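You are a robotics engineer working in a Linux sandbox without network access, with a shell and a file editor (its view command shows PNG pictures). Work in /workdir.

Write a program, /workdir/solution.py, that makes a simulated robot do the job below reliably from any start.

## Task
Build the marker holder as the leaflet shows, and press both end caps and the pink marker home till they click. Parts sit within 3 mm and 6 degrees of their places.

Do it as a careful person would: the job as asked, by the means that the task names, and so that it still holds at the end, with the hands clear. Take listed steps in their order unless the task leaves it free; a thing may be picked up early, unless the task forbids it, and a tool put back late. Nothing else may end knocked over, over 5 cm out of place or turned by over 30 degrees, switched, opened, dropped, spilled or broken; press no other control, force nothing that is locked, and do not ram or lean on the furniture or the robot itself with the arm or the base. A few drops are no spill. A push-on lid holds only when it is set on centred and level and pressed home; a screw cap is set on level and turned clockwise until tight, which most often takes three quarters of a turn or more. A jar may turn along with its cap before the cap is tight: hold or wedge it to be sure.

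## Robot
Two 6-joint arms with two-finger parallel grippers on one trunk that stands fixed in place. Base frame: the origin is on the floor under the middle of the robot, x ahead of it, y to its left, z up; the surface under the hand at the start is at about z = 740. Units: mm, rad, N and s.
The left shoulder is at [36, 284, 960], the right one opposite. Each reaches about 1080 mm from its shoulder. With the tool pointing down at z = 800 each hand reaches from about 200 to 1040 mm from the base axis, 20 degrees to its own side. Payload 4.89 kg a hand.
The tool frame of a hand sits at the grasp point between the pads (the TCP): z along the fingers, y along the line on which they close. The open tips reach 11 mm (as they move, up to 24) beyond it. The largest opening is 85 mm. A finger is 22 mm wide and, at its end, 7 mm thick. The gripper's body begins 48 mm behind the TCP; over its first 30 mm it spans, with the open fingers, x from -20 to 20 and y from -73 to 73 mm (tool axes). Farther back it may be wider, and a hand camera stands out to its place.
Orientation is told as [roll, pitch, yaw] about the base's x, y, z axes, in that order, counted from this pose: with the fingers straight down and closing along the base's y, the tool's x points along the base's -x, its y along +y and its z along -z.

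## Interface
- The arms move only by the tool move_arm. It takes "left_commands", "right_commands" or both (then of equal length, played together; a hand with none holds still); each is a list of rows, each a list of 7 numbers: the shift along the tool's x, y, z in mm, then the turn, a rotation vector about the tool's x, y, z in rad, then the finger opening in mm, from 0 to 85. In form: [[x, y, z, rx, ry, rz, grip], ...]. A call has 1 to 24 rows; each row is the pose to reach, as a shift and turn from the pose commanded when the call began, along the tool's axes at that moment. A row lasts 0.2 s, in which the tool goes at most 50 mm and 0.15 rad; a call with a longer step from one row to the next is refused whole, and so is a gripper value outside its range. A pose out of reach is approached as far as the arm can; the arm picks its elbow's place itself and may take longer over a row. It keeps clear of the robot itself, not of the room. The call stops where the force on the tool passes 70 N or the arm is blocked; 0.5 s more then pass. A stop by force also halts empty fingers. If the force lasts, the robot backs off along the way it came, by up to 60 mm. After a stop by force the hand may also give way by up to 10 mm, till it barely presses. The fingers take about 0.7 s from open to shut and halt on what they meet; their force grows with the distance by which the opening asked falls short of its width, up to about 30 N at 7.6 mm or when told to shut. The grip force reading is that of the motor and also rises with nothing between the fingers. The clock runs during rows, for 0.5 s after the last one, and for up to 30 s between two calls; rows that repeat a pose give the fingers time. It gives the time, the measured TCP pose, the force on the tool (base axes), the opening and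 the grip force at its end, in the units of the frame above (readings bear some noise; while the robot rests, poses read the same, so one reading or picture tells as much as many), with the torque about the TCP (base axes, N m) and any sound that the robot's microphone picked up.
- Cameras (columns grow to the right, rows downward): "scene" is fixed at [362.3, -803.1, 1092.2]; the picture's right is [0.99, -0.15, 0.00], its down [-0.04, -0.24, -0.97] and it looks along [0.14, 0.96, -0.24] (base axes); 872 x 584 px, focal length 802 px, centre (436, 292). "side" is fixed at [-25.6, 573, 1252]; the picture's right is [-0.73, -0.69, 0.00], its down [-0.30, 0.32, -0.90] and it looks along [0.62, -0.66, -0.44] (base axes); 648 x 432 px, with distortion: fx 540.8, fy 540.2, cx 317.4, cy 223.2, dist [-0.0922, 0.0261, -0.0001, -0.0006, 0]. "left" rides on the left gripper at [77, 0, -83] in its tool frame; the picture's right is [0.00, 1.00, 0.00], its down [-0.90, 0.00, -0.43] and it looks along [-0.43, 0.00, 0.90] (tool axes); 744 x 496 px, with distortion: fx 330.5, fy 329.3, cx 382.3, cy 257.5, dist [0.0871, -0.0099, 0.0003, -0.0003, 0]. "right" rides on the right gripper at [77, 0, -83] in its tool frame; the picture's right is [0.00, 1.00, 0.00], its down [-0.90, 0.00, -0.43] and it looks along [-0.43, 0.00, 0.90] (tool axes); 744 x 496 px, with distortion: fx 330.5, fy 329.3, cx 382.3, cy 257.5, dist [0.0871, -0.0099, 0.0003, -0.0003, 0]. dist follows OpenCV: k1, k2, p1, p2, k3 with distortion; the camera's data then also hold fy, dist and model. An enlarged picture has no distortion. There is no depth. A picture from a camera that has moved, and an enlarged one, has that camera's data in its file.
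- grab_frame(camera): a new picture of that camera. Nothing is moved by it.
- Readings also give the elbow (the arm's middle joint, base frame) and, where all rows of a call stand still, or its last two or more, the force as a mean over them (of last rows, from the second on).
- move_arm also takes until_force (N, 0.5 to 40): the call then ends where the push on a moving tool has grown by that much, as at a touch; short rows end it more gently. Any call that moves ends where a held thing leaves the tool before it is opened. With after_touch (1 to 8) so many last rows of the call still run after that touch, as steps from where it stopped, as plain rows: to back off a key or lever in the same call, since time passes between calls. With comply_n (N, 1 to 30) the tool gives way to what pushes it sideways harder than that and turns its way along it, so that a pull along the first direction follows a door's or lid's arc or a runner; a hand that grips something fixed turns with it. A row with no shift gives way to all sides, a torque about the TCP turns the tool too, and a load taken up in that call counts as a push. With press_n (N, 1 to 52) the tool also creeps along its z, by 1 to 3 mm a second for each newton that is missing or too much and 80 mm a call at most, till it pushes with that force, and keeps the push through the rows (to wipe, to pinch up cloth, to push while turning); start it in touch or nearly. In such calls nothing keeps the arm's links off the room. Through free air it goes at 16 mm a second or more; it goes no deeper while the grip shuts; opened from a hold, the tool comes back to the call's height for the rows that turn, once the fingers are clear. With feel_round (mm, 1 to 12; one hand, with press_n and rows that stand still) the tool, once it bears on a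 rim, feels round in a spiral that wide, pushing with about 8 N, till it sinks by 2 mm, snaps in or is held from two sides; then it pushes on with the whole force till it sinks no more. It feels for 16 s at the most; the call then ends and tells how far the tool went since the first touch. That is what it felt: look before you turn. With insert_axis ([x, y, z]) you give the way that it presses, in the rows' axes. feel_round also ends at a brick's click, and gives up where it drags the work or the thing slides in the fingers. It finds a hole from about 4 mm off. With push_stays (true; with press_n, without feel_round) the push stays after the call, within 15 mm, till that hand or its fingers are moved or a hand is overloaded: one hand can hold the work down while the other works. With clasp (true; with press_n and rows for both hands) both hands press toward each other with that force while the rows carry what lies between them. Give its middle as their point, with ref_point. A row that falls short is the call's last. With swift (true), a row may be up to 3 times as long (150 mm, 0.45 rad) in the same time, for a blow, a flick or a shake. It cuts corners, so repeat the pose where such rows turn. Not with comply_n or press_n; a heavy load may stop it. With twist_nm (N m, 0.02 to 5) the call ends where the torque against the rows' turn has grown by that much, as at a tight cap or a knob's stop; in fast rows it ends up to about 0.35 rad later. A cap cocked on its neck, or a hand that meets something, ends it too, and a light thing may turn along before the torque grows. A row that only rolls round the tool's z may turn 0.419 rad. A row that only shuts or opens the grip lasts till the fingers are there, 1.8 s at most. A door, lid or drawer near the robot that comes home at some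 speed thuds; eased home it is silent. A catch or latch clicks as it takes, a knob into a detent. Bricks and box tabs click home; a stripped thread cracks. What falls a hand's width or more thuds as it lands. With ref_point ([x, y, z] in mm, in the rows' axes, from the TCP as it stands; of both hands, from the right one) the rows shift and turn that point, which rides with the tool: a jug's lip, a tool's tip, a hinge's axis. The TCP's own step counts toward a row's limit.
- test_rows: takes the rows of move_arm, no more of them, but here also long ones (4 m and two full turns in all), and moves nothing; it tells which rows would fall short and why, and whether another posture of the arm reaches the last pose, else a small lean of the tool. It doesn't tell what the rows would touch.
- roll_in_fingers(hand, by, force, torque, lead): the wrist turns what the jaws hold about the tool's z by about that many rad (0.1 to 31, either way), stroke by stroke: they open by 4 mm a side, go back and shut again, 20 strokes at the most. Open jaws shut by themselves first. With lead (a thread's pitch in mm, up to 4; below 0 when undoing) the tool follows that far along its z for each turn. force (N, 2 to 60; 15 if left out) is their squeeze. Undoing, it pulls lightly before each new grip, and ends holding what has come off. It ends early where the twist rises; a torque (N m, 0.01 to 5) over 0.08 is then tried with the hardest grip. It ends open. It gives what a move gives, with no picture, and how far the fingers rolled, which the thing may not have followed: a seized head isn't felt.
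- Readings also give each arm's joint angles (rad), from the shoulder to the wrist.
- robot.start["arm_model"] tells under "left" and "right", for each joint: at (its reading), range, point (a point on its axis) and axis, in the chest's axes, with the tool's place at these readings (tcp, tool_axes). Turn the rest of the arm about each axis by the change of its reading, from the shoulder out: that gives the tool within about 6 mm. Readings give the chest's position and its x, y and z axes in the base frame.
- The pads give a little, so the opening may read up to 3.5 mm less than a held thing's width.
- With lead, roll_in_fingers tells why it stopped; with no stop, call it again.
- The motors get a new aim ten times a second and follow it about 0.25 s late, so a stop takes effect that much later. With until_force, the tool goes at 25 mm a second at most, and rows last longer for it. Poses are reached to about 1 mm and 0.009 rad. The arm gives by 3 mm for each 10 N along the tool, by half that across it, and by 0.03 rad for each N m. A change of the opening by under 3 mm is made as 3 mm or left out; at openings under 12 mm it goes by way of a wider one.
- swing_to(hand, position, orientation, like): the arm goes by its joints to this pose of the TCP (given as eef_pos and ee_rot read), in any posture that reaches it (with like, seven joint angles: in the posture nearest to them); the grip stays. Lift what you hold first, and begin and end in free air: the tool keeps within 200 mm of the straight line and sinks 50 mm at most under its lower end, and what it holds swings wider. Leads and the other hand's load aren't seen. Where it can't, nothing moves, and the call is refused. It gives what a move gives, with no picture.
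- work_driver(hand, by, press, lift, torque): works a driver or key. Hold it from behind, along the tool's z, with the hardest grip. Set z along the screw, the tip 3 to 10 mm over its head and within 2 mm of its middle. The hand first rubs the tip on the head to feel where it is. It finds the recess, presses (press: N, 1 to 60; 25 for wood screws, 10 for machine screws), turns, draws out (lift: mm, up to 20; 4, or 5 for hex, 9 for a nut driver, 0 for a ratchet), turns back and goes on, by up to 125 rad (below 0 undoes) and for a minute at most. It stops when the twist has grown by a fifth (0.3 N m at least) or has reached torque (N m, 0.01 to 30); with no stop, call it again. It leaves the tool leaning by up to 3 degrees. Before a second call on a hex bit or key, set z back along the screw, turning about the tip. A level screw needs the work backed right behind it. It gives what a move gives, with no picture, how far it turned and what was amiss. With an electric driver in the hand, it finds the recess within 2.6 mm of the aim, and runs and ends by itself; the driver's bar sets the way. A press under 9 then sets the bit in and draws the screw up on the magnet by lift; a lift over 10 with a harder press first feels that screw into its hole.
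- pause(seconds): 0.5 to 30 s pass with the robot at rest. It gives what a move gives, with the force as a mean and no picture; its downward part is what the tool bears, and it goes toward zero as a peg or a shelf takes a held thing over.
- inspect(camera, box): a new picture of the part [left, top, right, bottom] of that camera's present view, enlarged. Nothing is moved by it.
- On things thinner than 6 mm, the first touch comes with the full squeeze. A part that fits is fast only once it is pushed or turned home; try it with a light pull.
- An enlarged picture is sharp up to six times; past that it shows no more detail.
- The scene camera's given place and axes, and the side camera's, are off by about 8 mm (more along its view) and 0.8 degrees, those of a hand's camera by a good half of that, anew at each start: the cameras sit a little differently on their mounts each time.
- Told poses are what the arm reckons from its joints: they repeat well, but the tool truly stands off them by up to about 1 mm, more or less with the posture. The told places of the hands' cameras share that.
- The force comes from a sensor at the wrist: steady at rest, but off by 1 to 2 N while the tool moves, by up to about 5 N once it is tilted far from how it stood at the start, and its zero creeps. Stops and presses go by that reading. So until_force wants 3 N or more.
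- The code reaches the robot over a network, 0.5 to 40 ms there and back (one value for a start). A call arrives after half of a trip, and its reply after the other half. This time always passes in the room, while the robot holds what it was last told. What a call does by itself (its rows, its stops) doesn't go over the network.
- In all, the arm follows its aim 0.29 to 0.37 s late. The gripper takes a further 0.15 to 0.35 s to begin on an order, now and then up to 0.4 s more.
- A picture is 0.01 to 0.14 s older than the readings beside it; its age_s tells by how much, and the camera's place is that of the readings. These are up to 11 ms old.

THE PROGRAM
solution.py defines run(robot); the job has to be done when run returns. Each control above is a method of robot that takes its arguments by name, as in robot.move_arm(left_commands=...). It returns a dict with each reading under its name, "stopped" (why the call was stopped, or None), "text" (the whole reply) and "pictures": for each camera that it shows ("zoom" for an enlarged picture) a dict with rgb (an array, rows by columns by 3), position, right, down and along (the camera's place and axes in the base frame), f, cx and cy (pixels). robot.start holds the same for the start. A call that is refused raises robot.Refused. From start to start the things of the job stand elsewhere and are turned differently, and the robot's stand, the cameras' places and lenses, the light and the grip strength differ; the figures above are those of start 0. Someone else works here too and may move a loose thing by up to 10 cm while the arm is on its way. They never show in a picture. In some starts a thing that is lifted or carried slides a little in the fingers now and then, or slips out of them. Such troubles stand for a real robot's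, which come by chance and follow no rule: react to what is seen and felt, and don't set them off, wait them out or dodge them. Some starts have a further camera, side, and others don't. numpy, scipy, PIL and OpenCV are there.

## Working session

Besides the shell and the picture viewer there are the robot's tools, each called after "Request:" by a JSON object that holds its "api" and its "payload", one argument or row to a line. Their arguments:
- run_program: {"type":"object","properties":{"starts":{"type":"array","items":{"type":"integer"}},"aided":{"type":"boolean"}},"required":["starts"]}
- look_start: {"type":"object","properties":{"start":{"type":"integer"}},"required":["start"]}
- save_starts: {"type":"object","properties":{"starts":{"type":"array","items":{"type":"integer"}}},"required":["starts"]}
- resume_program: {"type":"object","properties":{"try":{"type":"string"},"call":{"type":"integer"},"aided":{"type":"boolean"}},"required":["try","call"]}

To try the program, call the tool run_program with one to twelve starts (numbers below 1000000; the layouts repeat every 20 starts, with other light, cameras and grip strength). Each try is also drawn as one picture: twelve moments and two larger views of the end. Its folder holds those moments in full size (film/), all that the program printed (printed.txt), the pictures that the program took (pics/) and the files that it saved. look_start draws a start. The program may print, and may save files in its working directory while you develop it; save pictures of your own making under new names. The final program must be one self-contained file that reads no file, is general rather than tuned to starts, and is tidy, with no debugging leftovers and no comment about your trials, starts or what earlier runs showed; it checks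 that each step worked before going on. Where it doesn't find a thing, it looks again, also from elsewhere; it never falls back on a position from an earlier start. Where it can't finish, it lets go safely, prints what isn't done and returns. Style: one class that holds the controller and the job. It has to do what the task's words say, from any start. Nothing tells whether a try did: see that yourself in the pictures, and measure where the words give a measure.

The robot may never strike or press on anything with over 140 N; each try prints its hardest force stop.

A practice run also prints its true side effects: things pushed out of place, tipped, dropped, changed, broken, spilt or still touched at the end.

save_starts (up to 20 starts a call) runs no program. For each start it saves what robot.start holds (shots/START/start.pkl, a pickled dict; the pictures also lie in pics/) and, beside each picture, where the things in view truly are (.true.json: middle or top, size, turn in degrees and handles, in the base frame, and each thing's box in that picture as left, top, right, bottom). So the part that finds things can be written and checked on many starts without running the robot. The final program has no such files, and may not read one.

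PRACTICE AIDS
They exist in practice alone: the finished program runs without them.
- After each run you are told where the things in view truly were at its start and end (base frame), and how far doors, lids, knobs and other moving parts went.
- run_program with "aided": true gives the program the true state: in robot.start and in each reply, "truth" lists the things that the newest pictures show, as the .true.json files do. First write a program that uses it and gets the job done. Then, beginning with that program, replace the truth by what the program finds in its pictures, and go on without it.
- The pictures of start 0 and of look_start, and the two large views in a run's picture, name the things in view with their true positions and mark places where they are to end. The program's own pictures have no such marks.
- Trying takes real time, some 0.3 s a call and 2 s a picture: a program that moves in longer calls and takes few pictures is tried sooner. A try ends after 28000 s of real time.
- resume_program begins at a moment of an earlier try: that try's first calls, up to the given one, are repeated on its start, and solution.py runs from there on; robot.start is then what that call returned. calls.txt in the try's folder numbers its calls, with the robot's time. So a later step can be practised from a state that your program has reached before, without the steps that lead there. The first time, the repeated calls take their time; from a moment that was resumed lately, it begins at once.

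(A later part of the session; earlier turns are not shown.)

```bash
cd /workdir && sed -n 1,470p src/d_job.py
```

```text
# ---------------------------------------------------------------- the job

class MarkerHolderJob:
    """The controller and the job. A RuntimeError means that an attempt has to be given up."""

    def __init__(self, robot):
        self.robot = robot
        self.state = dict(robot.start)
        self.optics = {hand: robot.start['pictures'][hand] for hand in HANDS}
        self.opening = dict.fromkeys(HANDS, FULLY_OPEN)
        self.bias = {hand: np.zeros(3) for hand in HANDS}
        self.mount = {hand: told_mount(robot.start, hand) for hand in HANDS}
        self.doubt = dict.fromkeys(HANDS, 0.)
        self.lens = {}
        self.hand = None
        self.held = None
        self.sounds = ''
        self.things = []
        self.leaflets = []
        self.clutter = np.zeros((0, 3))
        self.spots = []
        self.used = []
        self.facing = 0.
        self.lost = []
        self.disturbed = False
        self.brought = False
        self.troubled = False
        self.done = []

    # ---- moving

    def tool(self):
        rotation = Rotation.from_euler('xyz', self.state[self.hand + '_ee_rot']).as_matrix() @ DOWN
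        return frame(rotation, self.state[self.hand + '_eef_pos'] + self.bias[self.hand])

    def width(self):
        return self.state[self.hand + '_gripper_width']

    def push(self):
        return self.state[self.hand + '_wrist_force'][2]

    def commands(self, origin, poses):
        steps = [inv(origin) @ pose for pose in poses]
        rows = [[*s[:3, 3], *rotvec(s[:3, :3]), self.opening[self.hand]] for s in steps]
        return {self.hand + '_commands': np.array(rows).tolist()}

    def move(self, *goals, step=35., rest=1, **options):
        """Goes straight from goal to goal. Gives the reason why it was stopped, or None."""
        origin = last = self.tool()
        path = []
        for goal in goals:
            way, spin = goal[:3, 3] - last[:3, 3], rotvec(last[:3, :3].T @ goal[:3, :3])
            count = int(max(1, np.ceil(norm(way) / step - .2), np.ceil(norm(spin) / .12)))
            path += [frame(last[:3, :3] @ turn(spin * k / count), last[:3, 3] + way * k / count)
                     for k in range(1, count + 1)]
            last = goal
        path += [last] * rest
        for first in range(0, len(path), 24):
            poses = path[first:first + 24]
            reply = self.robot.move_arm(**self.commands(origin, poses), **options)
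            self.state.update(reply)
            self.sounds += ' '.join(line for line in reply['text'].splitlines() if line.startswith('heard'))
            if reply['stopped']:
                self.note('  stopped', reply['stopped'][:90], self.tool()[:3, 3])  # DEV
                if self.held is not None and 'left the tool' in reply['stopped']:
                    raise RuntimeError('the %s has slipped out of the fingers' % self.held.kind)
                return reply['stopped']
            origin = poses[-1]
        return None

    def raise_by(self, height, **options):
        return self.move(shift(z=height) @ self.tool(), **options)

    def grip(self, opening):
        self.opening[self.hand] = min(opening, FULLY_OPEN)
        self.move(self.tool(), rest=2)

    def settle(self, position):
        """The arm's aim moves in whole millimetres: creeps to the step that is nearest to position."""
        for _ in range(6):
            error = position - self.tool()[:3, 3]
            creep = np.where(np.abs(error) > 1.4, error, .5 * np.sign(error) * (np.abs(error) > [.6, .6, .9]))
            if not creep.any():
                break
            self.move(shift(*creep) @ self.tool())

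    def in_reach(self, *poses):
        if max(stretch(self.hand, pose) for pose in poses) > 812:
            return False
        start = self.tool()
        middle = between(start, poses[0], .5)
        try:
            text = self.robot.test_rows(**self.commands(start, [middle, *poses]))['text']
        except self.robot.Refused:
            return True
        return text.partition('fall short: row')[2].partition('(')[0].strip() in ('', '1')

    # ---- keeping clear

    @property
    def holder(self):
        for thing in self.things:
            if thing.kind == 'holder':
                return thing
        raise RuntimeError('the holder has not been found')

    def cloud(self, thing):
        """Points on a thing; the holder's include the parts on it."""
        pose = self.tool() @ thing.grasp if thing is self.held else thing.pose
        pieces = [(thing.kind, pose)]
        if thing.kind == 'holder':
            pieces += [(kind, pose @ shift(x, 0, PARTS[kind].seat)) for kind, x in self.done]
        return np.vstack([apply(place, PARTS[kind].outline) for kind, place in pieces])

    def obstacles(self, but=None):
        """Points on everything that stands on the table."""
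        standing = [thing for thing in self.things if thing is not but and thing is not self.held]
        return np.vstack([self.clutter] + self.leaflets + [self.cloud(thing) for thing in standing])

    def clearance(self, hand, tool, points, opening=None):
        """The room between the points and the wrist, the hand and what it holds."""
        boxes = hand_boxes(self.opening[hand] if opening is None else opening)
        if opening is None and self.held is not None:
            outline = apply(self.held.grasp, PARTS[self.held.kind].outline)
            boxes = np.vstack([boxes, np.r_[(outline.max(0) + outline.min(0)) / 2, np.ptp(outline, axis=0) / 2]])
        local = apply(inv(tool), points)
        local = local[(np.abs(local - [20, 0, -60]) < [150, 140, 230]).all(1)]
        wrist = norm(points[:, None] - wrist_joints(hand, tool)[0], axis=2) - 65
        return min(gap(boxes, local).min(initial=50.), wrist.min(initial=50.))

    def lifted(self, tool, level):
        """The tool pose raised to level, or as near to it as the arm reaches."""
        for z in np.arange(level, tool[2, 3], -10):
            if stretch(self.hand, at_height(tool, z)) < 800:
                return at_height(tool, z)
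        return tool

    def routes(self, goal):
        """Ways up, across and down to goal that keep clear of everything, the lowest first."""
        start, points, tight = self.tool(), self.obstacles(), []
        level = max(start[2, 3], goal[2, 3])
        if apart(start, goal) > 150:
            level = max(level, TABLE + 170 + (0 if self.held is None else PARTS[self.held.kind].grip))
        inward = np.array([60, 420 * HANDS[self.hand], 0]) - (start[:3, 3] + goal[:3, 3]) / 2 * [1, 1, 0]
        for rise, detour in product((0, 30, 60, 100, 150, 210, 280), (0, 80, 160, -80)):
            a, b = self.lifted(start, level + rise), self.lifted(goal, level + rise)
            way = [shift(*detour * (1 - abs(2 * k - 1)) * inward / norm(inward)) @ between(a, b, k)
                   for k in np.linspace(0, 1, 25)]
            rooms = [self.clearance(self.hand, pose, points) for pose in way]
            if min(rooms) >= min(25, max(min(rooms[0], rooms[-1]) - 2, 14)):
                yield way[::6] + [goal]
            elif min(rooms) > 5:
                tight.append((min(rooms), way[::6] + [goal]))
        yield from (way for _, way in sorted(tight, key=lambda option: -option[0]))

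    def travel(self, goal, **options):
        way = next((way for way in islice(self.routes(goal), 12) if self.in_reach(*way)), None)
        if way is None:
            raise RuntimeError('there is no clear way for the %s hand' % self.hand)
        way = [pose for pose, before in zip(way, [self.tool()] + way)
               if pose is goal or norm(pose[:3, 3] - before[:3, 3]) > 1 or norm(pose[:3, :3] - before[:3, :3]) > .05]
        stopped = self.move(*way, **options)
        if stopped or norm(self.tool()[:3, 3] - goal[:3, 3]) > 8:
            raise RuntimeError('the %s hand did not get through: %s' % (self.hand, stopped))

    def park(self):
        rest = pointing((380, 520 * HANDS[self.hand], TABLE + 340))
        if norm(self.tool()[:3, 3] - rest[:3, 3]) > 20:
            self.travel(rest)

    def engage(self, hand):
        """Makes this the working hand, with the other one out of its way."""
        if self.hand != hand:
            self.hand = next(other for other in HANDS if other != hand)
            self.park()
            self.hand = hand

    # ---- looking

    def look(self, box=None):
        """A view of this part of the working hand's picture, or of all of it."""
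        box = box or (0, 0, *self.optics[self.hand]['rgb'].shape[1::-1])
        reply = self.robot.inspect(camera=self.hand, box=[int(value) for value in box])
        self.last_truth = reply.get('truth')  # DEV
        picture = reply['pictures']['zoom']
        axes = Rotation.from_matrix(np.transpose([picture[name] for name in ('right', 'down', 'along')])).as_matrix()
        told, lens = frame(axes, picture['position']), self.lens.get(self.hand, np.eye(4))
        tool = told @ inv(self.mount[self.hand])
        self.bias[self.hand] = tool[:3, 3] - self.state[self.hand + '_eef_pos']
        return SimpleNamespace(rgb=picture['rgb'], tone=tone_of(picture['rgb']), f=picture['f'],
                               centre=np.array([picture['cx'], picture['cy']]) - .5, told=told, camera=told @ lens,
                               tool=tool, mount=self.mount[self.hand] @ lens, boxes=hand_boxes(self.width())[4:])

    def look_at(self, cloud, margin):
        """An enlarged view that takes in these points with a margin in mm."""
        optics = self.optics[self.hand]
        points = apply(inv(self.tool() @ self.mount[self.hand] @ self.lens.get(self.hand, np.eye(4))), cloud)
        slopes = np.clip(points[:, :2] / np.maximum(points[:, 2:], 20), -1.5, 1.5)
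        square = (slopes ** 2).sum(1)[:, None]
        pixels = slopes * (1 + optics['dist'][0] * square + optics['dist'][1] * square ** 2) * optics['f']
        size = np.array(optics['rgb'].shape[1::-1])
        share = (np.ptp(pixels, axis=0) + 2 * margin * optics['f'] / np.median(points[:, 2])) / size
        half = size / 2 * np.clip(share.max(), .17, 1)
        middle = np.clip((pixels.min(0) + pixels.max(0)) / 2 + [optics['cx'], optics['cy']], half, size - half)
        return self.look((*(middle - half), *(middle + half)))

    def viewpoint(self, target, distance, turns, aim=(0, -.25)):
        """A free tool pose, of one of these (yaw, lean), from which the camera sees target in about this direction."""
        points = self.obstacles()
        aims = sorted(product((0, .25, -.25, .5, -.5), (-.25, -.1, -.4, .05)),
                      key=lambda ray: np.hypot(abs(ray[0]) - aim[0], ray[1] - aim[1]))
        for yaw, lean in turns:
            turned = pointing((0, 0, 0), yaw, lean)
            tools = (shift(*target - apply(turned @ MOUNT, distance * np.r_[ray, 1] / norm(np.r_[ray, 1]))) @ turned
                     for ray in aims)
            free = (tool for tool in tools
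                    if stretch(self.hand, tool) < 800 and self.clearance(self.hand, tool, points) > 25)
            for tool in islice(free, 5):
                if self.in_reach(tool):
                    return tool
        return None

    def go_and_see(self, target, distance, yaw, lean=0., aim=(0, -.25)):
        turns = [(yaw, lean), (yaw / 2, lean), (0, .25), (0, -.25), (-.6 * HANDS[self.hand], .5), (0, .5)]
        for farther in (0, 70, 140):
            tool = self.viewpoint(target, distance + farther, turns, aim)
            if tool is not None:
                return self.travel(tool)
        raise RuntimeError('the %s hand finds no place to look from' % self.hand)

    def shape_of(self, kind):
        return assembly_shape(self.done) if kind == 'holder' else PARTS[kind].shape

    def forget(self, thing, radius=0):
        """Gives up the place of a thing, and of the parts within radius that it may have knocked."""
        middle = middle_of(thing.kind, thing.pose)
        self.things = [other for other in self.things if other is not thing and (
            other.kind == 'holder' or norm((middle_of(other.kind, other.pose) - middle)[:2]) >= radius)]
        self.lost.append(middle)
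        self.disturbed = True

    def locate(self, views, kind, guesses, reach):
        """Fits a thing to the views: more freely with an uncalibrated camera, or where it may lie propped up."""
        if self.hand not in self.lens:
            return locate(views, self.shape_of(kind), [shift(z=z) @ pose for pose in guesses for z in (-7, 0, 7)], reach, 4)
        fits = [locate(views, self.shape_of(kind), guesses, reach)]
        if kind == 'marker' and not stands(guesses[0]) and fits[0][0] < .7:
            fits.append(locate(views, self.shape_of(kind), guesses, reach, 10, .1))
        return max(fits, key=lambda result: result[0])

    def measure(self, thing, reach, earlier=()):
        """Brings a resting thing's pose up to date from a new view, which it gives, and from earlier ones."""
        view = self.look_at(self.cloud(thing), reach + 4)
        turns = (0.,) if PARTS[thing.kind].round and abs(thing.pose[2, 2]) > .7 else (-.04, 0., .04)
        guesses = [frame(turn([0, 0, angle]) @ thing.pose[:3, :3], thing.pose[:3, 3]) for angle in turns]
        match, pose = self.locate([view, *earlier], thing.kind, guesses, reach)
        self.note('measure', thing.kind, pose[:3, 3], pose[:3, 3] - thing.pose[:3, 3], match, view=view, pose=pose)  # DEV
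        if match < MATCH:
            self.forget(thing)
            raise RuntimeError('the %s is not where it was' % thing.kind)
        thing.pose = pose
        return view

    def calibrate(self):
        """Finds how the camera sits on the hand, from views of the holder at several turns and leans."""
        self.grip(FULLY_OPEN)
        holder, views, poses = self.holder, [], []
        for yaw, lean, distance in ((0, .3, 280), (-1.1, 0, 280), (0, -.25, 300), (1.1, 0, 280), (0, 0, 350),
                                    (-.6, .25, 280), (.6, .25, 280), (-.5, .5, 300), (.5, .5, 300)):
            tool = self.viewpoint(apply(holder.pose, [0, 0, 45]), distance, [(yaw, lean)]) if len(views) < 5 else None
            if tool is not None:
                self.travel(tool)
                views.append(self.measure(holder, 20))
                poses.append(holder.pose)
        if len(views) < 3:
            raise RuntimeError('the %s hand cannot see the holder from enough sides' % self.hand)
        middle = np.mean([pose[:3, 3] for pose in poses], 0)

        def place(x, i):
            return inv(shift(*x[10 + 3 * i:13 + 3 * i]) @ views[i].told @ nudge(x[4:10])) @ upright(x[:3], x[3])

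        prior = np.r_[middle[:2], TABLE, heading(poses[-1]), np.zeros(6 + 3 * len(views))]
        x = np.r_[middle, prior[3:10], np.ravel([middle - pose[:3, 3] for pose in poses])]
        for slack, reaches in ((4.5, (1.5, .7)), (.75, (1.5, .7)), (.15, (1, .6, .5))):
            sigma = np.r_[10, 10, 1, .05, [4] * 3, [.008] * 3, [slack] * 3 * len(views)]
            x, match = fit(views, self.shape_of('holder'), place, prior, sigma, x, reaches)
        self.note('calibrate', self.hand, x[:4], x[4:7], x[7:10] * 1000, np.abs(x[10:]).max(), match)  # DEV
        if match.min() < MATCH or np.abs(x[10:]).max() > 1:
            raise RuntimeError('the views of the holder disagree')
        self.lens[self.hand] = nudge(x[4:10])
        holder.pose, holder.match, self.facing = upright(x[:3], x[3]), 1., x[3]

    def check_held(self):
        """Measures how the held part sits in the fingers, or notes that it is askew there. Gives the view."""
        thing, spec = self.held, PARTS[self.held.kind]
        if self.width() < thing.span - 4:
            raise RuntimeError('the %s is no longer in the fingers' % thing.kind)
        view = self.look_at(self.cloud(thing), 10)
        to_camera, pivot, slides = inv(view.mount), shift(z=TIP - 6), np.arange(-10, 15, .5)
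        ranked = best_start(view, spec.shape, [to_camera @ thing.grasp], slides[:, None] * to_camera[:3, 2])

        def grasp(x):
            return pivot @ nudge(x) @ inv(pivot) @ thing.grasp

        sigma = [.01, .3, 2, .001, .001, .001] if spec.height < 40 and spec.round else [.5, .3, 2, .003, .01, .005]
        fits = [fit([view], spec.shape, lambda x, _: to_camera @ grasp(x), [0, 0, slide, 0, 0, 0], sigma,
                    reaches=(1.2, .7, .5)) for slide in [0] + [slides[where] for _, _, where in ranked]]
        x, match = max(fits, key=lambda result: result[1][0] - .01 * abs(result[0][2]))
        thing.askew = match[0] < MATCH
        if not thing.askew:
            thing.grasp = grasp(x)
        self.note('in hand', thing.kind, x[:3], x[3:] * 1000, match, self.width(), self.true_grasp(view, thing), view=view, pose=view.tool @ thing.grasp)  # DEV
        return view

    # ---- searching

    def wanted(self, kind):
        return (kind == 'holder') + sum(kind == other for other, _ in STEPS[len(self.done):])

    def missing(self, match=0.):
        """The kinds of which too few things are known with at least this match."""
        found = [thing.kind for thing in self.things if thing.match >= match]
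        return [kind for kind in PARTS if found.count(kind) < self.wanted(kind)]

    def admit(self, found):
        """Keeps the best sightings of a kind, as many as are wanted; none from where it has been lost again and again."""
        kind, kept = found.kind, []
        if sum(norm(middle_of(kind, found.pose) - place) < 10 for place in self.lost) > 2:
            return
        for thing in sorted([thing for thing in self.things if thing.kind == kind] + [found], key=lambda thing: -thing.match):
            if all(norm(middle_of(kind, thing.pose) - middle_of(kind, other.pose)) > 12 for other in kept):
                kept.append(thing)
        self.things = [thing for thing in self.things if thing.kind != kind] + kept[:self.wanted(kind)]
        if found.match > GOOD_MATCH:
            self.spots.append(middle_of(kind, found.pose)[:2])

    def near_loss(self, point):
        return any(norm((point - place)[:2]) < 200 for place in self.lost)

    def lookouts(self):
        """Poses, higher than any leaflet, from which the working hand's camera sees the table between them."""
        shoulder = np.array([60, 420 * HANDS[self.hand], TABLE + 320])
        for x, y, lean in ((330, 170, -.1), (330, -170, -.1), (530, -170, 0), (530, 170, 0), (730, 170, .2), (730, -170, .2)):
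            spot = np.array([x, y * HANDS[self.hand], TABLE + 320])
            tools = (pointing(spot + share * (shoulder - spot), 0, lean) for share in np.arange(0, 1, .03))
            yield next(tool for tool in tools if stretch(self.hand, tool) < 785)

    def attitudes(self, kind, view, pixel):
        """For each way in which a part may rest with its colour patch at this pixel: its poses at all turns."""
        spec = PARTS[kind]
        spot = on_level(view, pixel, TABLE + spec.patch)
        floors = [TABLE]
        if kind == 'marker' or (kind != 'holder' and (norm(self.clutter[:, :2] - spot[:2], axis=1) < 16).sum() > 1):
            floors.insert(0, TABLE + BOARD)
        if kind != 'holder' and self.disturbed and norm(self.holder.pose[:2, 3] - spot[:2]) < 62:
            floors.insert(0, TABLE + DISC)
        for floor, roll in product(floors, np.pi / 2 * np.arange(spec.attitudes if self.disturbed else 1)):
            if roll == np.pi / 2:
                yaws = np.arange(0, 2 * np.pi, 5 / max(spec.length, spec.height))
            else:
                yaws = [0.] if spec.round else self.facing + np.arange(-np.pi / 2, np.pi / 2, 5 / spec.length)
            poses = [resting(kind, yaw, roll, floor) for yaw in yaws]
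            middles = [patch_of(kind, pose) for pose in poses]
            yield [shift(*on_level(view, pixel, middle[2]) - middle) @ pose for pose, middle in zip(poses, middles)]

    def recognise(self, kind, view, pixel, earlier=()):
        """Takes a closer look at a patch of a view. Gives the thing that is there, or None."""
        attitudes, reach = list(self.attitudes(kind, view, pixel)), 12 if PARTS[kind].height > 100 else 7
        cloud = np.vstack([apply(pose, PARTS[kind].outline[::3]) for poses in attitudes for pose in poses[::4]])
        close = self.look_at(cloud, reach + 4)
        results = [self.locate([close, *earlier], kind, poses, reach) for poses in attitudes]
        match, pose = max(results, key=lambda result: result[0] + .025 * result[1][2, 2])
        self.note('recognise' if match > MATCH else 'rejected', kind, pose[:3, 3], 'up', pose[2, 2], np.array([r[0] for r in results]), 'dark', looks_like(close, kind, pose), self.true_place(kind, pose), view=close, pose=pose)  # DEV
        if match < MATCH or not looks_like(close, kind, pose):
            return None
        if apart(pose, close.camera) > 360:
            return new_thing(kind, pose, min(match, GOOD_MATCH - .05), False)
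        return new_thing(kind, pose, match, len(attitudes) == 1)

    def suspect(self, kind, view, pixel):
        """Takes a coloured patch near to where a part was lost for that part, though its shape does not fit well."""
        pose = list(self.attitudes(kind, view, pixel))[-1][0]
        return new_thing(kind, pose, GOOD_MATCH, False) if kind in COLOURED and self.near_loss(patch_of(kind, pose)) else None

    def examine(self, thing):
        """Settles from two sides how a part rests; where it is propped up, only where its colour patch is."""
        kind, distance = thing.kind, 190 + PARTS[thing.kind].height / 2
        above = pointing(middle_of(kind, thing.pose) + 100 * UP)
        self.engage(min(HANDS, key=lambda hand: strain(hand, above) + self.reluctance(thing, hand)))
        self.opening[self.hand] = FULLY_OPEN
        if self.hand not in self.lens:
            self.calibrate()
        for _ in range(2):
            middle, patch = middle_of(kind, thing.pose), patch_of(kind, thing.pose)
            self.go_and_see(middle, distance, 0., aim=(.5, -.25))
            first, wide = self.look_at(self.cloud(thing), 20), self.look()
            self.note('first', kind, view=first, pose=thing.pose)  # DEV
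            self.go_and_see(middle, distance, 0., aim=(0, .05))
            place = patch_place([wide, self.look()], kind, patch) if kind in COLOURED else None
            if place is not None:
                thing.pose = shift(*place - patch) @ thing.pose
            if place is None or norm(place - patch) < 25:
                break
        found = self.recognise(kind, first, project(first, apply(inv(first.camera), patch_of(kind, thing.pose))), [first])
        self.note('patch', place, self.true_place(kind, thing.pose), view=wide)  # DEV
        if found is not None:
            thing.pose = found.pose
        elif place is not None and self.near_loss(place) and (
                place[2] < TABLE + (40 if norm(place[:2] - self.holder.pose[:2, 3]) < 48 else 85)):
            thing.propped = True
        else:
            self.forget(thing)
            raise RuntimeError('the %s is not where it was' % kind)
        thing.sure = True

    def map_clutter(self, view, mask):
        """Notes the low things that this mask marks near the camera as obstacles."""
        pixels = np.argwhere(cv2.erode(mask.astype(np.uint8), np.ones((5, 5), np.uint8)))[::9, ::-1]
        points = on_level(view, pixels, TABLE + 2 * BOARD)
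        points = points[norm(points[:, :2] - view.camera[:2, 3], axis=1) < 400]
        points[:, :2] = 8 * np.round(points[:, :2] / 8)
        self.clutter = np.unique(np.vstack([self.clutter, points]).round(), axis=0)

    def scan(self, view):
        """Looks for the missing things in a wide view. The parts are only sought once the camera is calibrated."""
        area = work_area(view, self.leaflets)
        if area.sum() < 5000:
            return
        masks = colour_masks(view, area)
        if glare(view.rgb[area]) > .5:
            self.doubt[self.hand] = max(self.doubt[self.hand], 3)
        self.note('scan', self.missing(), view.tool[:3, 3], view=view)  # DEV
        if self.hand in self.lens:
            self.map_clutter(view, masks['wood'] & area)
        for kind in self.missing(GOOD_MATCH):
            if kind != 'holder' and ('holder' in self.missing() or self.hand not in self.lens):
                return
            known = [self.cloud(thing) for thing in self.things
                     if kind not in COLOURED and (thing.kind != kind or thing.match > GOOD_MATCH)]
            known = cv2.dilate(covered(view, known).astype(np.uint8), np.ones((7, 7), np.uint8))
            for pixel in patches(view, masks[kind] & area & (known == 0), kind)[:6]:
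                if kind in self.missing(GOOD_MATCH + .01):
                    for found in filter(None, (self.recognise(kind, view, pixel), self.suspect(kind, view, pixel))):
                        self.admit(found)
        blue = {'holder', 'carriage'}
        if self.disturbed and blue.isdisjoint(self.missing(GOOD_MATCH + .01)):
            own = [np.vstack(self.cloud(thing)[::20, None] + 30 * CORNERS) for thing in self.things if thing.kind in blue]
            self.map_clutter(view, masks['carriage'] & area & ~covered(view, own))

    def survey(self):
        """Maps the leaflets from pairs of views, and looks out for the holder."""
        self.engage('left')
        points = np.zeros((0, 3))
        for tool in self.lookouts():
            if not self.in_reach(tool):
                continue
            self.travel(tool)
            first = self.look()
            self.move(shift(y=20) @ tool)
            second = self.look()
            points = np.vstack([points, raised_points(first, second)])
            self.leaflets = leaflets(points)
            self.note('stereo', len(points), [cloud[[0, 30], :2].round().tolist() for cloud in self.leaflets], view=first)  # DEV
            self.scan(second)
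        return True

    def search(self, kind):
        """Looks for what is missing: where a thing was lost, then all over the table; for this kind with both hands."""
        for hand in [self.hand] + [other for other in HANDS if other != self.hand and self.held is None]:
            self.engage(hand)
```

```bash
cd /workdir && sed -n 470,920p src/d_job.py; cat src/y_dev.py
```

```text
            self.engage(hand)
            if self.held is None:
                self.opening[hand] = FULLY_OPEN
            if hand not in self.lens and 'holder' not in self.missing():
                self.calibrate()
            near = [self.viewpoint(np.r_[place[:2], TABLE], 400, [(0, 0), (0, .25)]) for place in self.lost[-1:]]
            far = sorted(self.lookouts(), key=lambda tool: sum(norm(tool[:3, 3] - place) for place in self.lost[-1:]))
            for tool in near + far:
                if tool is not None and self.in_reach(tool):
                    self.travel(tool)
                    self.scan(self.look())
                    if not self.missing(GOOD_MATCH) or (kind == 'holder' and kind not in self.missing(GOOD_MATCH)):
                        return
            if any(thing.kind == kind for thing in self.things):
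                return
        self.lost, self.disturbed = [], True
        raise RuntimeError('the %s cannot be found' % kind)

    # ---- planning

    def reluctance(self, thing, hand, yaw=None):
        """A cost for changing hands, for a dazzled camera or past setbacks, and for doing again what has failed."""
        again = [2 + 3 * (yaw is not None and abs(yaw - other) < .5) for used, other in thing.failed if used == hand]
        return .5 * (hand != self.hand) + .7 * (hand not in self.lens) + self.doubt[hand] + sum(again)

    def awkwardness(self, hand, tool, points, opening, lift):
        """A cost for having the hand at this pose and lifting it from there; infinite where it cannot be done."""
        if max(stretch(hand, shift(z=z) @ tool) for z in (0, lift)) > 808:
            return np.inf
        points = points[norm(points[:, :2] - tool[:2, 3], axis=1) < 480]
        room = min(self.clearance(hand, shift(z=z) @ tool, points, opening) for z in (0, 30, 60))
        cost = max(strain(hand, shift(z=z) @ tool) for z in (0, lift)) + max(20 - room, 0) ** 2 / 60
        return cost if room > 2 else np.inf

    def ranked_yaws(self, hand, kind, pose, points, lift, lean, final_lean=None):
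        """Ranks the hand's yaws for holding a part at pose. Gives (cost, yaw) pairs."""
        ranked = []
        for yaw in grasp_yaws(kind, pose):
            tool = grasp_pose(kind, pose, yaw, lean, final_lean)
            ranked.append((self.awkwardness(hand, tool, points, min(span(kind, pose, tool) + 20, FULLY_OPEN), lift), yaw))
        return sorted(option for option in ranked if option[0] < np.inf)

    def fitting_yaws(self, hand, kind, x, lean):
        lowest = max(PARTS[kind].seat, RELEASE)
        goal, points = self.holder.pose @ shift(x, 0, lowest), self.obstacles()
        points = points[(points[:, 2] > goal[2, 3] + PARTS[kind].grip) & (norm(points[:, :2] - goal[:2, 3], axis=1) > 10)]
        return goal, self.ranked_yaws(hand, kind, goal, points, HOVER - lowest, lean)

    def plan(self, thing, x):
        """Engages the hand that best takes a standing part to x on the holder. Gives its yaw and lean, or None."""
        kind, points, options = thing.kind, self.obstacles(thing), {hand: [] for hand in HANDS}
        for hand, lean in product(HANDS, (0, .12, -.12, .24, -.24, .36, -.36, .48)):
            if len(options[hand]) < 8 or min(options[hand])[0] > 8 * abs(lean) + self.reluctance(thing, hand):
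                goal, fits = self.fitting_yaws(hand, kind, x, lean)
                takes = self.ranked_yaws(hand, kind, thing.pose, points, 110, lean)
                options[hand] += [(a + b + 8 * abs(lean) + self.reluctance(thing, hand, take), lean, take, put)
                                  for a, take in takes for b, put in fits[:1]]
        for hand in sorted(filter(options.get, HANDS), key=lambda hand: min(options[hand])):
            self.engage(hand)
            for cost, lean, take, put in sorted(options[hand])[:12]:
                tools = grasp_pose(kind, thing.pose, take, lean), grasp_pose(kind, goal, put, lean)
                if all(self.in_reach(shift(z=80) @ tool, tool) for tool in tools):
                    self.note('plan', kind, hand, lean, take, put, cost)  # DEV
                    return take, lean
        return None

    def turning_grasps(self, hand, kind, pose, points):
        """Cost, yaw, lean and final lean of the grasps with which a hand can give a fallen part a quarter turn up."""
        for lean, final in TURNING_LEANS if turnable(kind) and not stands(pose) else ():
            for cost, yaw in self.ranked_yaws(hand, kind, pose, points, 60, lean, final):
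                axis = pointing((0, 0, 0), yaw, lean)[:3, :3].T @ pose[:3, 2]
                if pointing((0, 0, 0), 0, final)[2, :3] @ axis > pose[2, 2] + .5:
                    yield cost, yaw, lean, final

    def plan_rearranging(self, thing):
        """Engages a hand that can turn a fallen part up, else one that can move it. Gives yaw and leans, or None."""
        kind, points, options = thing.kind, self.obstacles(thing), []
        poses = [thing.pose]
        if kind == 'spring' and not stands(thing.pose):
            poses.append(thing.pose @ frame(DOWN, (0, 0, PARTS[kind].height)))
        for hand, (index, pose) in product(HANDS, enumerate(poses)):
            grasps = [(cost + 6 + 3 * abs(lean), yaw, lean, None) for lean in (0, .25, -.25, .5, -.5)
                      for cost, yaw in self.ranked_yaws(hand, kind, pose, points, 60, lean)]
            options += [(cost + self.reluctance(thing, hand, yaw), hand, index, yaw, lean, final)
                        for cost, yaw, lean, final in [*grasps, *self.turning_grasps(hand, kind, pose, points)]]
        for cost, hand, index, yaw, lean, final in sorted(options, key=lambda option: option[0])[:16]:
            self.engage(hand)
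            tool = grasp_pose(kind, poses[index], yaw, lean, final)
            if self.in_reach(shift(z=60) @ tool, tool):
                thing.pose = poses[index]
                self.note('rearrange', kind, hand, yaw, lean, final, cost)  # DEV
                return yaw, lean, final
        return None

    def freeing_moves(self, thing, points):
        """Ways to shift a part into the open: cost, fingertips' place, way, the hand's yaws, and whether from behind."""
        spec, cloud, middle = PARTS[thing.kind], self.cloud(thing), middle_of(thing.kind, thing.pose)
        axis = thing.pose[:3, 2 if spec.round else 0] * [1, 1, 0]
        ways = pushes = [turn(angle * UP)[0] for angle in np.arange(0, 6.2, np.pi / 8)]
        spots = [np.r_[middle[:2], cloud[:, 2].max()] + along * axis
                 for along in np.array([0, 1, -1]) * max(max(spec.length, spec.height) / 2 - 18, 0)]
        if thing.propped:
            cloud, pushes = patch_of(thing.kind, thing.pose)[None] + 6 * UP, []
            spots = cloud
        elif not spec.round:
            pushes = [axis, -axis, np.cross(UP, axis), np.cross(axis, UP)]
        elif norm(axis) > .7:
            ways = pushes = [axis, -axis]
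        low = points[points[:, 2] < spots[0][2] + 10, :2]

        def crowding(way):
            room = sum(min(cdist(cloud[:, :2] + far * way[:2], low).min(), 40) for far in (8, 20, 35, 50))
            return norm(spots[0][:2] + 50 * way[:2] - MIDDLE) / 400 - room / 20

        best = min(ways, key=crowding)
        for spot in spots:
            yield 5 + norm(spot - spots[0]) / 40, spot, 50 * best, np.arange(-1.6, 1.7, .4), False
        for way in pushes:
            behind = np.r_[middle[:2], cloud[:, 2].min() + 2] + way * (((cloud - middle) @ way).min() - 15)
            yaws = np.arctan2(way[1], way[0]) % (np.pi / 2) + np.pi / 2 * np.arange(-2, 2)
            yield crowding(way) - crowding(best), behind, 58 * way, yaws[np.abs(yaws) < 2.3], True

    def plan_freeing(self, thing):
        """Engages the hand that best shifts a part with its closed tips. Gives tool pose, way and whether from behind."""
        points, options = self.obstacles(thing), []
        points[:len(self.clutter), 2] = TABLE + BOARD - 2
        for cost, spot, way, yaws, behind in self.freeing_moves(thing, points):
            for hand, yaw, lean in product(HANDS, yaws, (0, .25, -.25)):
                tool = pointing(spot + 11 * abs(np.sin(lean)) * UP, yaw, lean) @ shift(z=-TIP)
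                worst = max(self.awkwardness(hand, shift(*share * way) @ tool, points, 0, 60) for share in (0, .5, 1))
                options.append((cost + worst + 4 * abs(lean) + self.reluctance(thing, hand, yaw), hand, tool, way, behind))
        for cost, hand, tool, way, behind in sorted(options, key=lambda option: option[0])[:12]:
            if cost < np.inf:
                self.engage(hand)
                if self.in_reach(shift(z=60) @ tool, tool, shift(*way) @ tool):
                    self.note('drag', thing.kind, hand, tool[:3, 3], heading(tool), leaning(tool), way, cost, behind)  # DEV
                    return tool, way, behind
        raise RuntimeError('no hand can get at the %s' % thing.kind)

    # ---- handling the parts

    def pick(self, thing, yaw, lean, final_lean=None):
        kind = thing.kind

        def tool():
            nearest = min(grasp_yaws(kind, thing.pose), key=lambda option: abs(option - yaw))
            return grasp_pose(kind, thing.pose, nearest, lean, final_lean)

        if self.hand not in self.lens:
            self.calibrate()
        width = span(kind, thing.pose, tool())
        self.opening[self.hand] = min(width + 20, FULLY_OPEN)
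        self.go_and_see(middle_of(kind, thing.pose), 270, yaw, np.clip(lean, -.25, .25), aim=(.5, -.4))
        views = [self.measure(thing, 10)]
        self.travel(shift(z=45) @ tool())
        views.append(self.measure(thing, 4, views))
        if self.move(tool(), step=8, until_force=8):
            raise RuntimeError('the hand met something on its way to the %s' % kind)
        self.measure(thing, 3, views)
        self.settle(tool()[:3, 3])
        self.grip(0)
        if abs(self.width() - width) > 2.5:
            raise RuntimeError('the fingers did not close on the %s' % kind)
        thing.grasp = inv(self.tool()) @ thing.pose
        thing.grasp[1, 3] -= middle_of(kind, thing.grasp)[1]
        thing.span, thing.tries, thing.failed, thing.match, self.held = width, 0, [], 1., thing
        self.check_held()
        self.raise_by(40, step=10)

    def free(self, thing):
        """Pushes or draws a part into the open that lies too close to something, or on it, to be taken."""
        tool, way, behind = self.plan_freeing(thing)
        self.opening[self.hand] = 0
        self.travel(shift(z=35) @ tool)
        if behind:
            self.move(tool, shift(*way) @ tool, step=4, until_force=8)
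        elif self.raise_by(-min(50, tool[2, 3] - TABLE + 8), step=2.5, rest=0, until_force=4):
            if thing.propped or self.tool()[2, 3] < tool[2, 3] + 6:
                self.move(shift(*way) @ self.tool(), step=3, press_n=5, until_force=20)
        self.note('dragged', self.tool()[:3, 3] - tool[:3, 3], self.state[self.hand + '_wrist_force'])  # DEV
        self.raise_by(50, step=10)
        thing.pose = shift(*way) @ thing.pose
        self.forget(thing, 110)
        self.all_truth(thing.kind)  # DEV

    def by_faces(self):
        return abs(self.held.grasp[1, 2]) > .7

    def resting_lean(self, near):
        """The lean, close to near, at which the held part's axis is upright or level."""
        axis = self.held.grasp[:3, 1 if self.by_faces() else 2]
        lean = np.arctan2(-axis[0], -axis[2])
        return lean + np.pi / 2 * np.round((near - lean) / (np.pi / 2))

    def plan_putting_down(self, lean, opening):
        """A tool pose that sets the held part on a free spot between the others, from where it can be turned up."""
        thing, points = self.held, self.obstacles()
        spots = np.unique(np.round([(a + b) / 40 for a, b in product(self.spots, repeat=2)]) * 20, axis=0)
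        room = cdist(spots, points[points[:, 2] < TABLE + 140, :2]).min(1)
        costs = np.maximum(110 - room, 0) / 15 + np.abs(spots - MIDDLE) @ [.004, .008]
        costs += sum(2 * (norm(spots - spot, axis=1) < 45) for spot in self.used)
        options = []
        for index, yaw in product(np.argsort(costs)[:12], np.arange(-1.6, 1.7, .4)):
            tool = pointing((0, 0, 0), yaw, lean)
            pose = tool @ thing.grasp
            lowest = apply(pose, PARTS[thing.kind].outline)[:, 2].min()
            tool[:3, 3] = np.r_[spots[index] - middle_of(thing.kind, pose)[:2], TABLE + .7 - lowest]
            cost = costs[index] + self.awkwardness(self.hand, tool, points, opening, 60) + 2 * pose[0, 2]
            if cost < np.inf and self.clearance(self.hand, tool, points) > 8:
                options.append((cost, tool))
        reachable = []
        for _, tool in sorted(options, key=lambda option: option[0])[:30]:
            if self.in_reach(shift(z=60) @ tool, tool):
                reachable.append(tool)
                pose = tool @ thing.grasp
                turns = (grasp_pose(thing.kind, pose, *grasp[1:]) for grasp in self.turning_grasps(self.hand, thing.kind, pose, points))
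                if stands(pose) or not turnable(thing.kind) or any(self.in_reach(shift(z=60) @ turn, turn) for turn in turns):
                    return tool
        if not reachable:
            raise RuntimeError('there is no place to set the %s down' % thing.kind)
        return reachable[0]

    def put_down(self, lean):
        """Sets the held part down at about this lean; one that is on edge is then laid flat."""
        thing, spec = self.held, PARTS[self.held.kind]
        self.check_held()
        on_edge = self.by_faces()
        opening = min(self.width() + (40 if on_edge else 20), FULLY_OPEN)
        tool = self.plan_putting_down(self.resting_lean(lean), opening)
        self.used.append(middle_of(thing.kind, tool @ thing.grasp)[:2])
        self.travel(shift(z=40) @ tool)
        self.check_held()
        self.move(shift(z=35) @ pointing(tool[:3, 3], heading(tool), self.resting_lean(lean)))
        tips = apply(self.tool(), [0, 0, TIP])[2] - TABLE
        touched = self.raise_by(-27, step=3, rest=0, until_force=5) or self.raise_by(24 - tips, step=1, rest=0, until_force=3.5)
        if not touched or self.tool()[2, 3] > tool[2, 3] + 14:
            raise RuntimeError('the %s does not come to rest on the table there' % thing.kind)
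        thing.pose, thing.sure, self.held = self.tool() @ thing.grasp, False, None
        self.note('put down', thing.kind, thing.pose[:3, 3], thing.pose[:3, 2], self.tool()[:3, 3] - tool[:3, 3])  # DEV
        self.disturbed = True
        self.grip(self.width() + 4)
        self.grip(opening)
        if on_edge:
            self.raise_by(.6 * spec.width, step=6)
            self.move(self.tool() @ shift(y=20 + .5 * spec.width), step=3)
            thing.pose = shift(*.7 * spec.width * self.tool()[:3, 1]) @ thing.pose
        self.raise_by(60, step=10)

    def fitting_pose(self, x, height, yaw):
        """The tool pose that holds the held part upright at x on the holder with its foot at height."""
        grasp = self.held.grasp
        if not PARTS[self.held.kind].round:
            yaw = heading(self.holder.pose) + np.pi * np.round((yaw - heading(self.holder.pose)) / np.pi)
            yaw -= np.arctan(grasp[0, 1] / grasp[1, 1])
        tool = pointing((0, 0, 0), yaw, self.resting_lean(0))
        tool[:3, 3] = apply(self.holder.pose, [x, 0, height]) - tool[:3, :3] @ grasp[:3, 3]
        return tool

    def line_up(self, x):
        """Brings the held part right over its place, from views of both."""
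        kind, points = self.held.kind, self.obstacles()
        yaws = (yaw for _, yaw in self.fitting_yaws(self.hand, kind, x, self.resting_lean(0))[1])
        yaw = next((yaw for yaw in yaws if self.in_reach(*(self.fitting_pose(x, z, yaw) for z in (HOVER, RELEASE)))), None)
        if yaw is None:
            raise RuntimeError('the %s hand cannot bring the %s to the holder' % (self.hand, kind))
        above = self.fitting_pose(x, HOVER, yaw)
        asides = (shift(*above[:2, :2] @ side) @ above for side in ((-45, 0), (-20, 45), (-20, -45), (0, 50), (0, -50)))
        self.travel(next((tool for tool in asides
                          if self.clearance(self.hand, tool, points) > 15 and self.in_reach(tool)), above))
        self.check_held()
        self.measure(self.holder, 8)
        if not self.held.askew:
            self.move(self.fitting_pose(x, HOVER, yaw), self.fitting_pose(x, PARTS[kind].entry + 12, yaw), step=15)
        view = self.check_held()
        if self.held.askew:
            raise RuntimeError('the %s has shifted too far in the fingers' % kind)
        position = apply(self.holder.pose, [x, 0, PARTS[kind].entry + 3]) - view.tool[:3, :3] @ self.held.grasp[:3, 3]
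        self.move(frame(self.tool()[:3, :3], position), step=4)
        self.settle(position)
        self.note('lined up', self.tool()[:3, 3] - position, stretch(self.hand, self.tool()))  # DEV

    def foot_height(self):
        return (self.tool() @ self.held.grasp)[2, 3] - self.holder.pose[2, 3]

    def press(self):
        """Pushes down, step by step, until a click has been heard and the push is firm, and eases off again."""
        rest = self.push()
        for _ in range(10):
            if self.push() - rest > (8 if 'snap' in self.sounds else 35):
                break
            self.raise_by(-3, step=1)
        self.note('press', self.sounds, self.push() - rest)  # DEV
        self.raise_by(max(self.push() - rest - 3, 0) * .3, step=2)

    def insert(self):
        """Lowers the held part to its seat, feeling along the fingers' pads where it is held up, and lets it go."""
        kind, spec, start = self.held.kind, PARTS[self.held.kind], self.tool()
        for offset, force in ((None, 7), (0, 10), (1.2, 7), (-1.2, 7), (2.4, 7), (-2.4, 7)):
            if offset is not None:
                self.raise_by(3, step=2)
                self.settle(at_height(start @ shift(offset), self.tool()[2, 3])[:3, 3])
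            self.raise_by(max(spec.seat - 5, RELEASE) - self.foot_height(), step=1.5, rest=0, until_force=force)
            self.note('lower', offset, self.foot_height(), self.state[self.hand + '_wrist_force'])  # DEV
            if self.foot_height() < max(spec.seat, RELEASE) + 5.5:
                break
        else:
            raise RuntimeError('the %s does not go on' % kind)
        if spec.snaps:
            self.press()
        self.things, self.held = [thing for thing in self.things if thing is not self.held], None
        self.grip(spec.width + 12)
        self.raise_by(max(TABLE + 185 - self.tool()[2, 3], 50), step=20)

    def sits(self, kind, x):
        """Looks whether the part is in its place on the holder."""
        spec = PARTS[kind]
        self.opening[self.hand] = FULLY_OPEN
        self.go_and_see(apply(self.holder.pose, [x, 0, spec.seat + spec.height / 2]), 250, heading(self.tool()), aim=(0, .05))
        self.measure(self.holder, 8)
        view = self.look_at(apply(self.holder.pose @ shift(x, 0, spec.seat), spec.outline), 10)
        pose = inv(view.camera) @ self.holder.pose
        offset, match = fit([view], assembly_shape(self.done + [(kind, x)], last_only=True), lambda x, _: pose @ shift(*x),
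                            np.zeros(3), [.2, .2, 1], reaches=(1.5, .7, .5))
        self.note('sits', kind, offset, match, view=view, pose=self.holder.pose @ shift(*offset) @ shift(x, 0, spec.seat))  # DEV
        return match[0] > .5 and norm(offset) < 2.5

    def clicked(self, kind, x):
        """Tells whether a fitted part has clicked home; where it has not yet, presses it with the closed fingertips."""
        if PARTS[kind].snaps and 'snap' not in self.sounds:
            self.opening[self.hand] = 0
            top, points = apply(self.holder.pose, [x, 0, PARTS[kind].seat + PARTS[kind].height]), self.obstacles()
            tools = (pointing(top + 8 * UP, yaw, lean) @ shift(z=-TIP)
                     for lean, yaw in product((0, .15), np.arange(-1.6, 1.7, .4)))
            tool = min(tools, key=lambda tool: self.awkwardness(self.hand, tool, points, 0, 40) + 8 * leaning(tool))
            self.travel(shift(z=25) @ tool)
            self.move(tool, step=10)
            if self.raise_by(-14, step=1, rest=0, until_force=4):
                self.press()
            self.raise_by(40, step=20)
        return not PARTS[kind].snaps or 'snap' in self.sounds

    def recover(self):
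        """After a setback: notes a part that has gone from the fingers, and lifts the hand clear."""
        self.state.update(self.robot.pause(seconds=2))
        if self.held is not None and self.width() < self.held.span - 4:
            thing, self.held = self.held, None
            thing.pose = self.tool() @ thing.grasp
            self.forget(thing, 170)
            self.all_truth(thing.kind)  # DEV
        if self.held is None and self.opening[self.hand] == 0:
            self.grip(self.width() + 16)
        grip = 0 if self.held is None else PARTS[self.held.kind].grip
        self.move(self.lifted(self.tool(), TABLE + HOVER + TIP + grip), step=10)

    def take(self, kind, x):
        """Picks up a standing part of this kind for x; or brings one nearer to that, and holds nothing."""
        if self.missing():
            self.search(kind)
        thing = min((thing for thing in self.things if thing.kind == kind),
                    key=lambda thing: apart(thing.pose, self.holder.pose))
        self.brought, yaw = False, 0.
        try:
            if not thing.sure:
                self.examine(thing)
            low = PARTS[kind].height < 30 or not stands(thing.pose)
            if thing.propped or (low and len(thing.failed) > 1):
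                return self.free(thing)
            direct = self.plan(thing, x) if stands(thing.pose) else None
            plan = (*direct, None) if direct else self.plan_rearranging(thing)
            if plan is None and low:
                return self.free(thing)
            if plan is None:
                raise RuntimeError('no hand can take the %s' % kind)
            yaw, lean, final_lean = plan
            self.pick(thing, yaw, lean, final_lean)
        except RuntimeError:
            thing.failed.append((self.hand, yaw))
            if len(thing.failed) > 2:
                self.forget(thing, 110)
            raise
        if not direct:
            self.put_down(lean if final_lean is None else final_lean)

    def advance(self, kind, x):
        """Does the next thing towards having this part in its place. Tells whether it is there."""
        if 'holder' in self.missing():
            self.search('holder')
        elif self.hand not in self.lens:
            self.calibrate()
        elif self.held is not None and (self.held.askew or self.held.tries > 1 or self.held.grasp[2, 2] > -.85):
            self.put_down(leaning(self.tool()))
        elif self.held is not None:
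            self.held.tries, self.brought, self.sounds = self.held.tries + 1, True, ''
            self.line_up(x)
            self.insert()
        elif self.brought and self.sits(kind, x):
            return True
        else:
            self.take(kind, x)
        return False

    def attempt(self, action, *arguments):
        """Gives the result of an action, or None after a setback."""
        try:
            if self.troubled:
                self.recover()
                self.troubled = False
            return action(*arguments)
        except (RuntimeError, self.robot.Refused) as trouble:
            pass  # print('Setback:', trouble)
            self.note('FAIL', trouble, self.tool()[:3, 3])  # DEV
            self.doubt[self.hand] += .7
            self.troubled = True
            return None

    def withdraw(self, anywhere):
        """Sets down what is still held, on a free spot or else right below, and takes the hand away from the work."""
        if self.held is not None and anywhere:
            self.raise_by(TABLE + TIP - self.tool()[2, 3], step=3, rest=0, until_force=5)
            self.held = None
            self.grip(self.width() + 12)
            self.raise_by(120, step=15)
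        elif self.held is not None:
            self.put_down(leaning(self.tool()))
        self.opening[self.hand] = FULLY_OPEN
        self.park()
        return True

    def run(self):
        faults = []
        if any(self.attempt(self.survey) for _ in range(3)):
            for kind, x in STEPS:
                self.brought = False
                if not any(self.attempt(self.advance, kind, x) for _ in range(36)):
                    break
                self.done.append((kind, x))
                if not any(self.attempt(self.clicked, kind, x) for _ in range(3)):
                    faults.append('%s not heard to click' % kind)
        faults += ['%s not fitted' % kind for kind, _ in STEPS[len(self.done):]]
        if not any(self.attempt(self.withdraw, anywhere) for anywhere in (False, False, True, True)):
            faults.append('hand not taken away')
        print('Not done: ' + ', '.join(faults) if faults else 'The marker holder is built.')
        self.note('END', len(self.done), faults)  # DEV

    NAMES={'holder base':'holder','coil spring':'spring','blue carriage':'carriage','red bridge':'bridge','end cap':'cap','pink marker':'marker'}
    def note(self,*a,view=None,pose=None):
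        import pickle,re
        np.set_printoptions(precision=2,suppress=True,linewidth=200)
        tag=''
        if view is not None:
            self.count=getattr(self,'count',0)+1; tag='#%d'%self.count
            d={k:v for k,v in vars(view).items() if k not in('tone','rgb')}; d['png']=cv2.imencode('.jpg',view.rgb,[1,97])[1]
            with open('views.pkl','ab') as f: pickle.dump((self.count,a[:2],d,pose,list(self.done)),f)
        line=' '.join(str(round(float(x),2) if isinstance(x,(float,np.floating)) else x) for x in a)
        with open('log.txt','a') as f: print('%.0f'%self.state['time'],re.sub(' +',' ',line).replace('[ ','[').replace(' ]',']'),tag,file=f)
    def nearest_truth(self,kind,p):
        T=[t for t in self.last_truth or [] if self.NAMES.get(t['name'])==kind]
        return min(T,key=lambda t:norm(t['centre']-p)) if T else None
    def true_grasp(self,view,thing):
        t=self.nearest_truth(thing.kind,view.tool[:3,3])
        return '' if t is None else 'TRUE-mine %s tilt %s'%((apply(inv(view.tool),t['centre'])-apply(thing.grasp,[0,0,PARTS[thing.kind].height/2])).round(1),t['tilt'])
    def true_place(self,kind,pose):
        p=apply(pose,[0,0,PARTS[kind].height/2]); t=self.nearest_truth(kind,p)
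        if self.last_truth is None: return ''
        return 'TRUE none' if t is None else 'TRUE-mine %s tilt %s'%((t['centre']-p).round(),t['tilt'])
    def all_truth(self,kind):
        if getattr(self,'last_truth',None) is None: return
        out={}
        for cam in ('scene','side','left','right'):
            try: r=self.robot.grab_frame(camera=cam)
            except self.robot.Refused: continue
            for t in r['truth']:
                if self.NAMES.get(t['name']) in (kind,'holder'): out[t['name'],tuple(t['centre'])]=(t['yaw'],t['tilt'])
        self.note('   truth',' | '.join('%s %s yaw %d tilt %d'%(n.split()[-1],np.array(c).astype(int),*v) for (n,c),v in out.items()))


def run(robot):
    MarkerHolderJob(robot).run()
```

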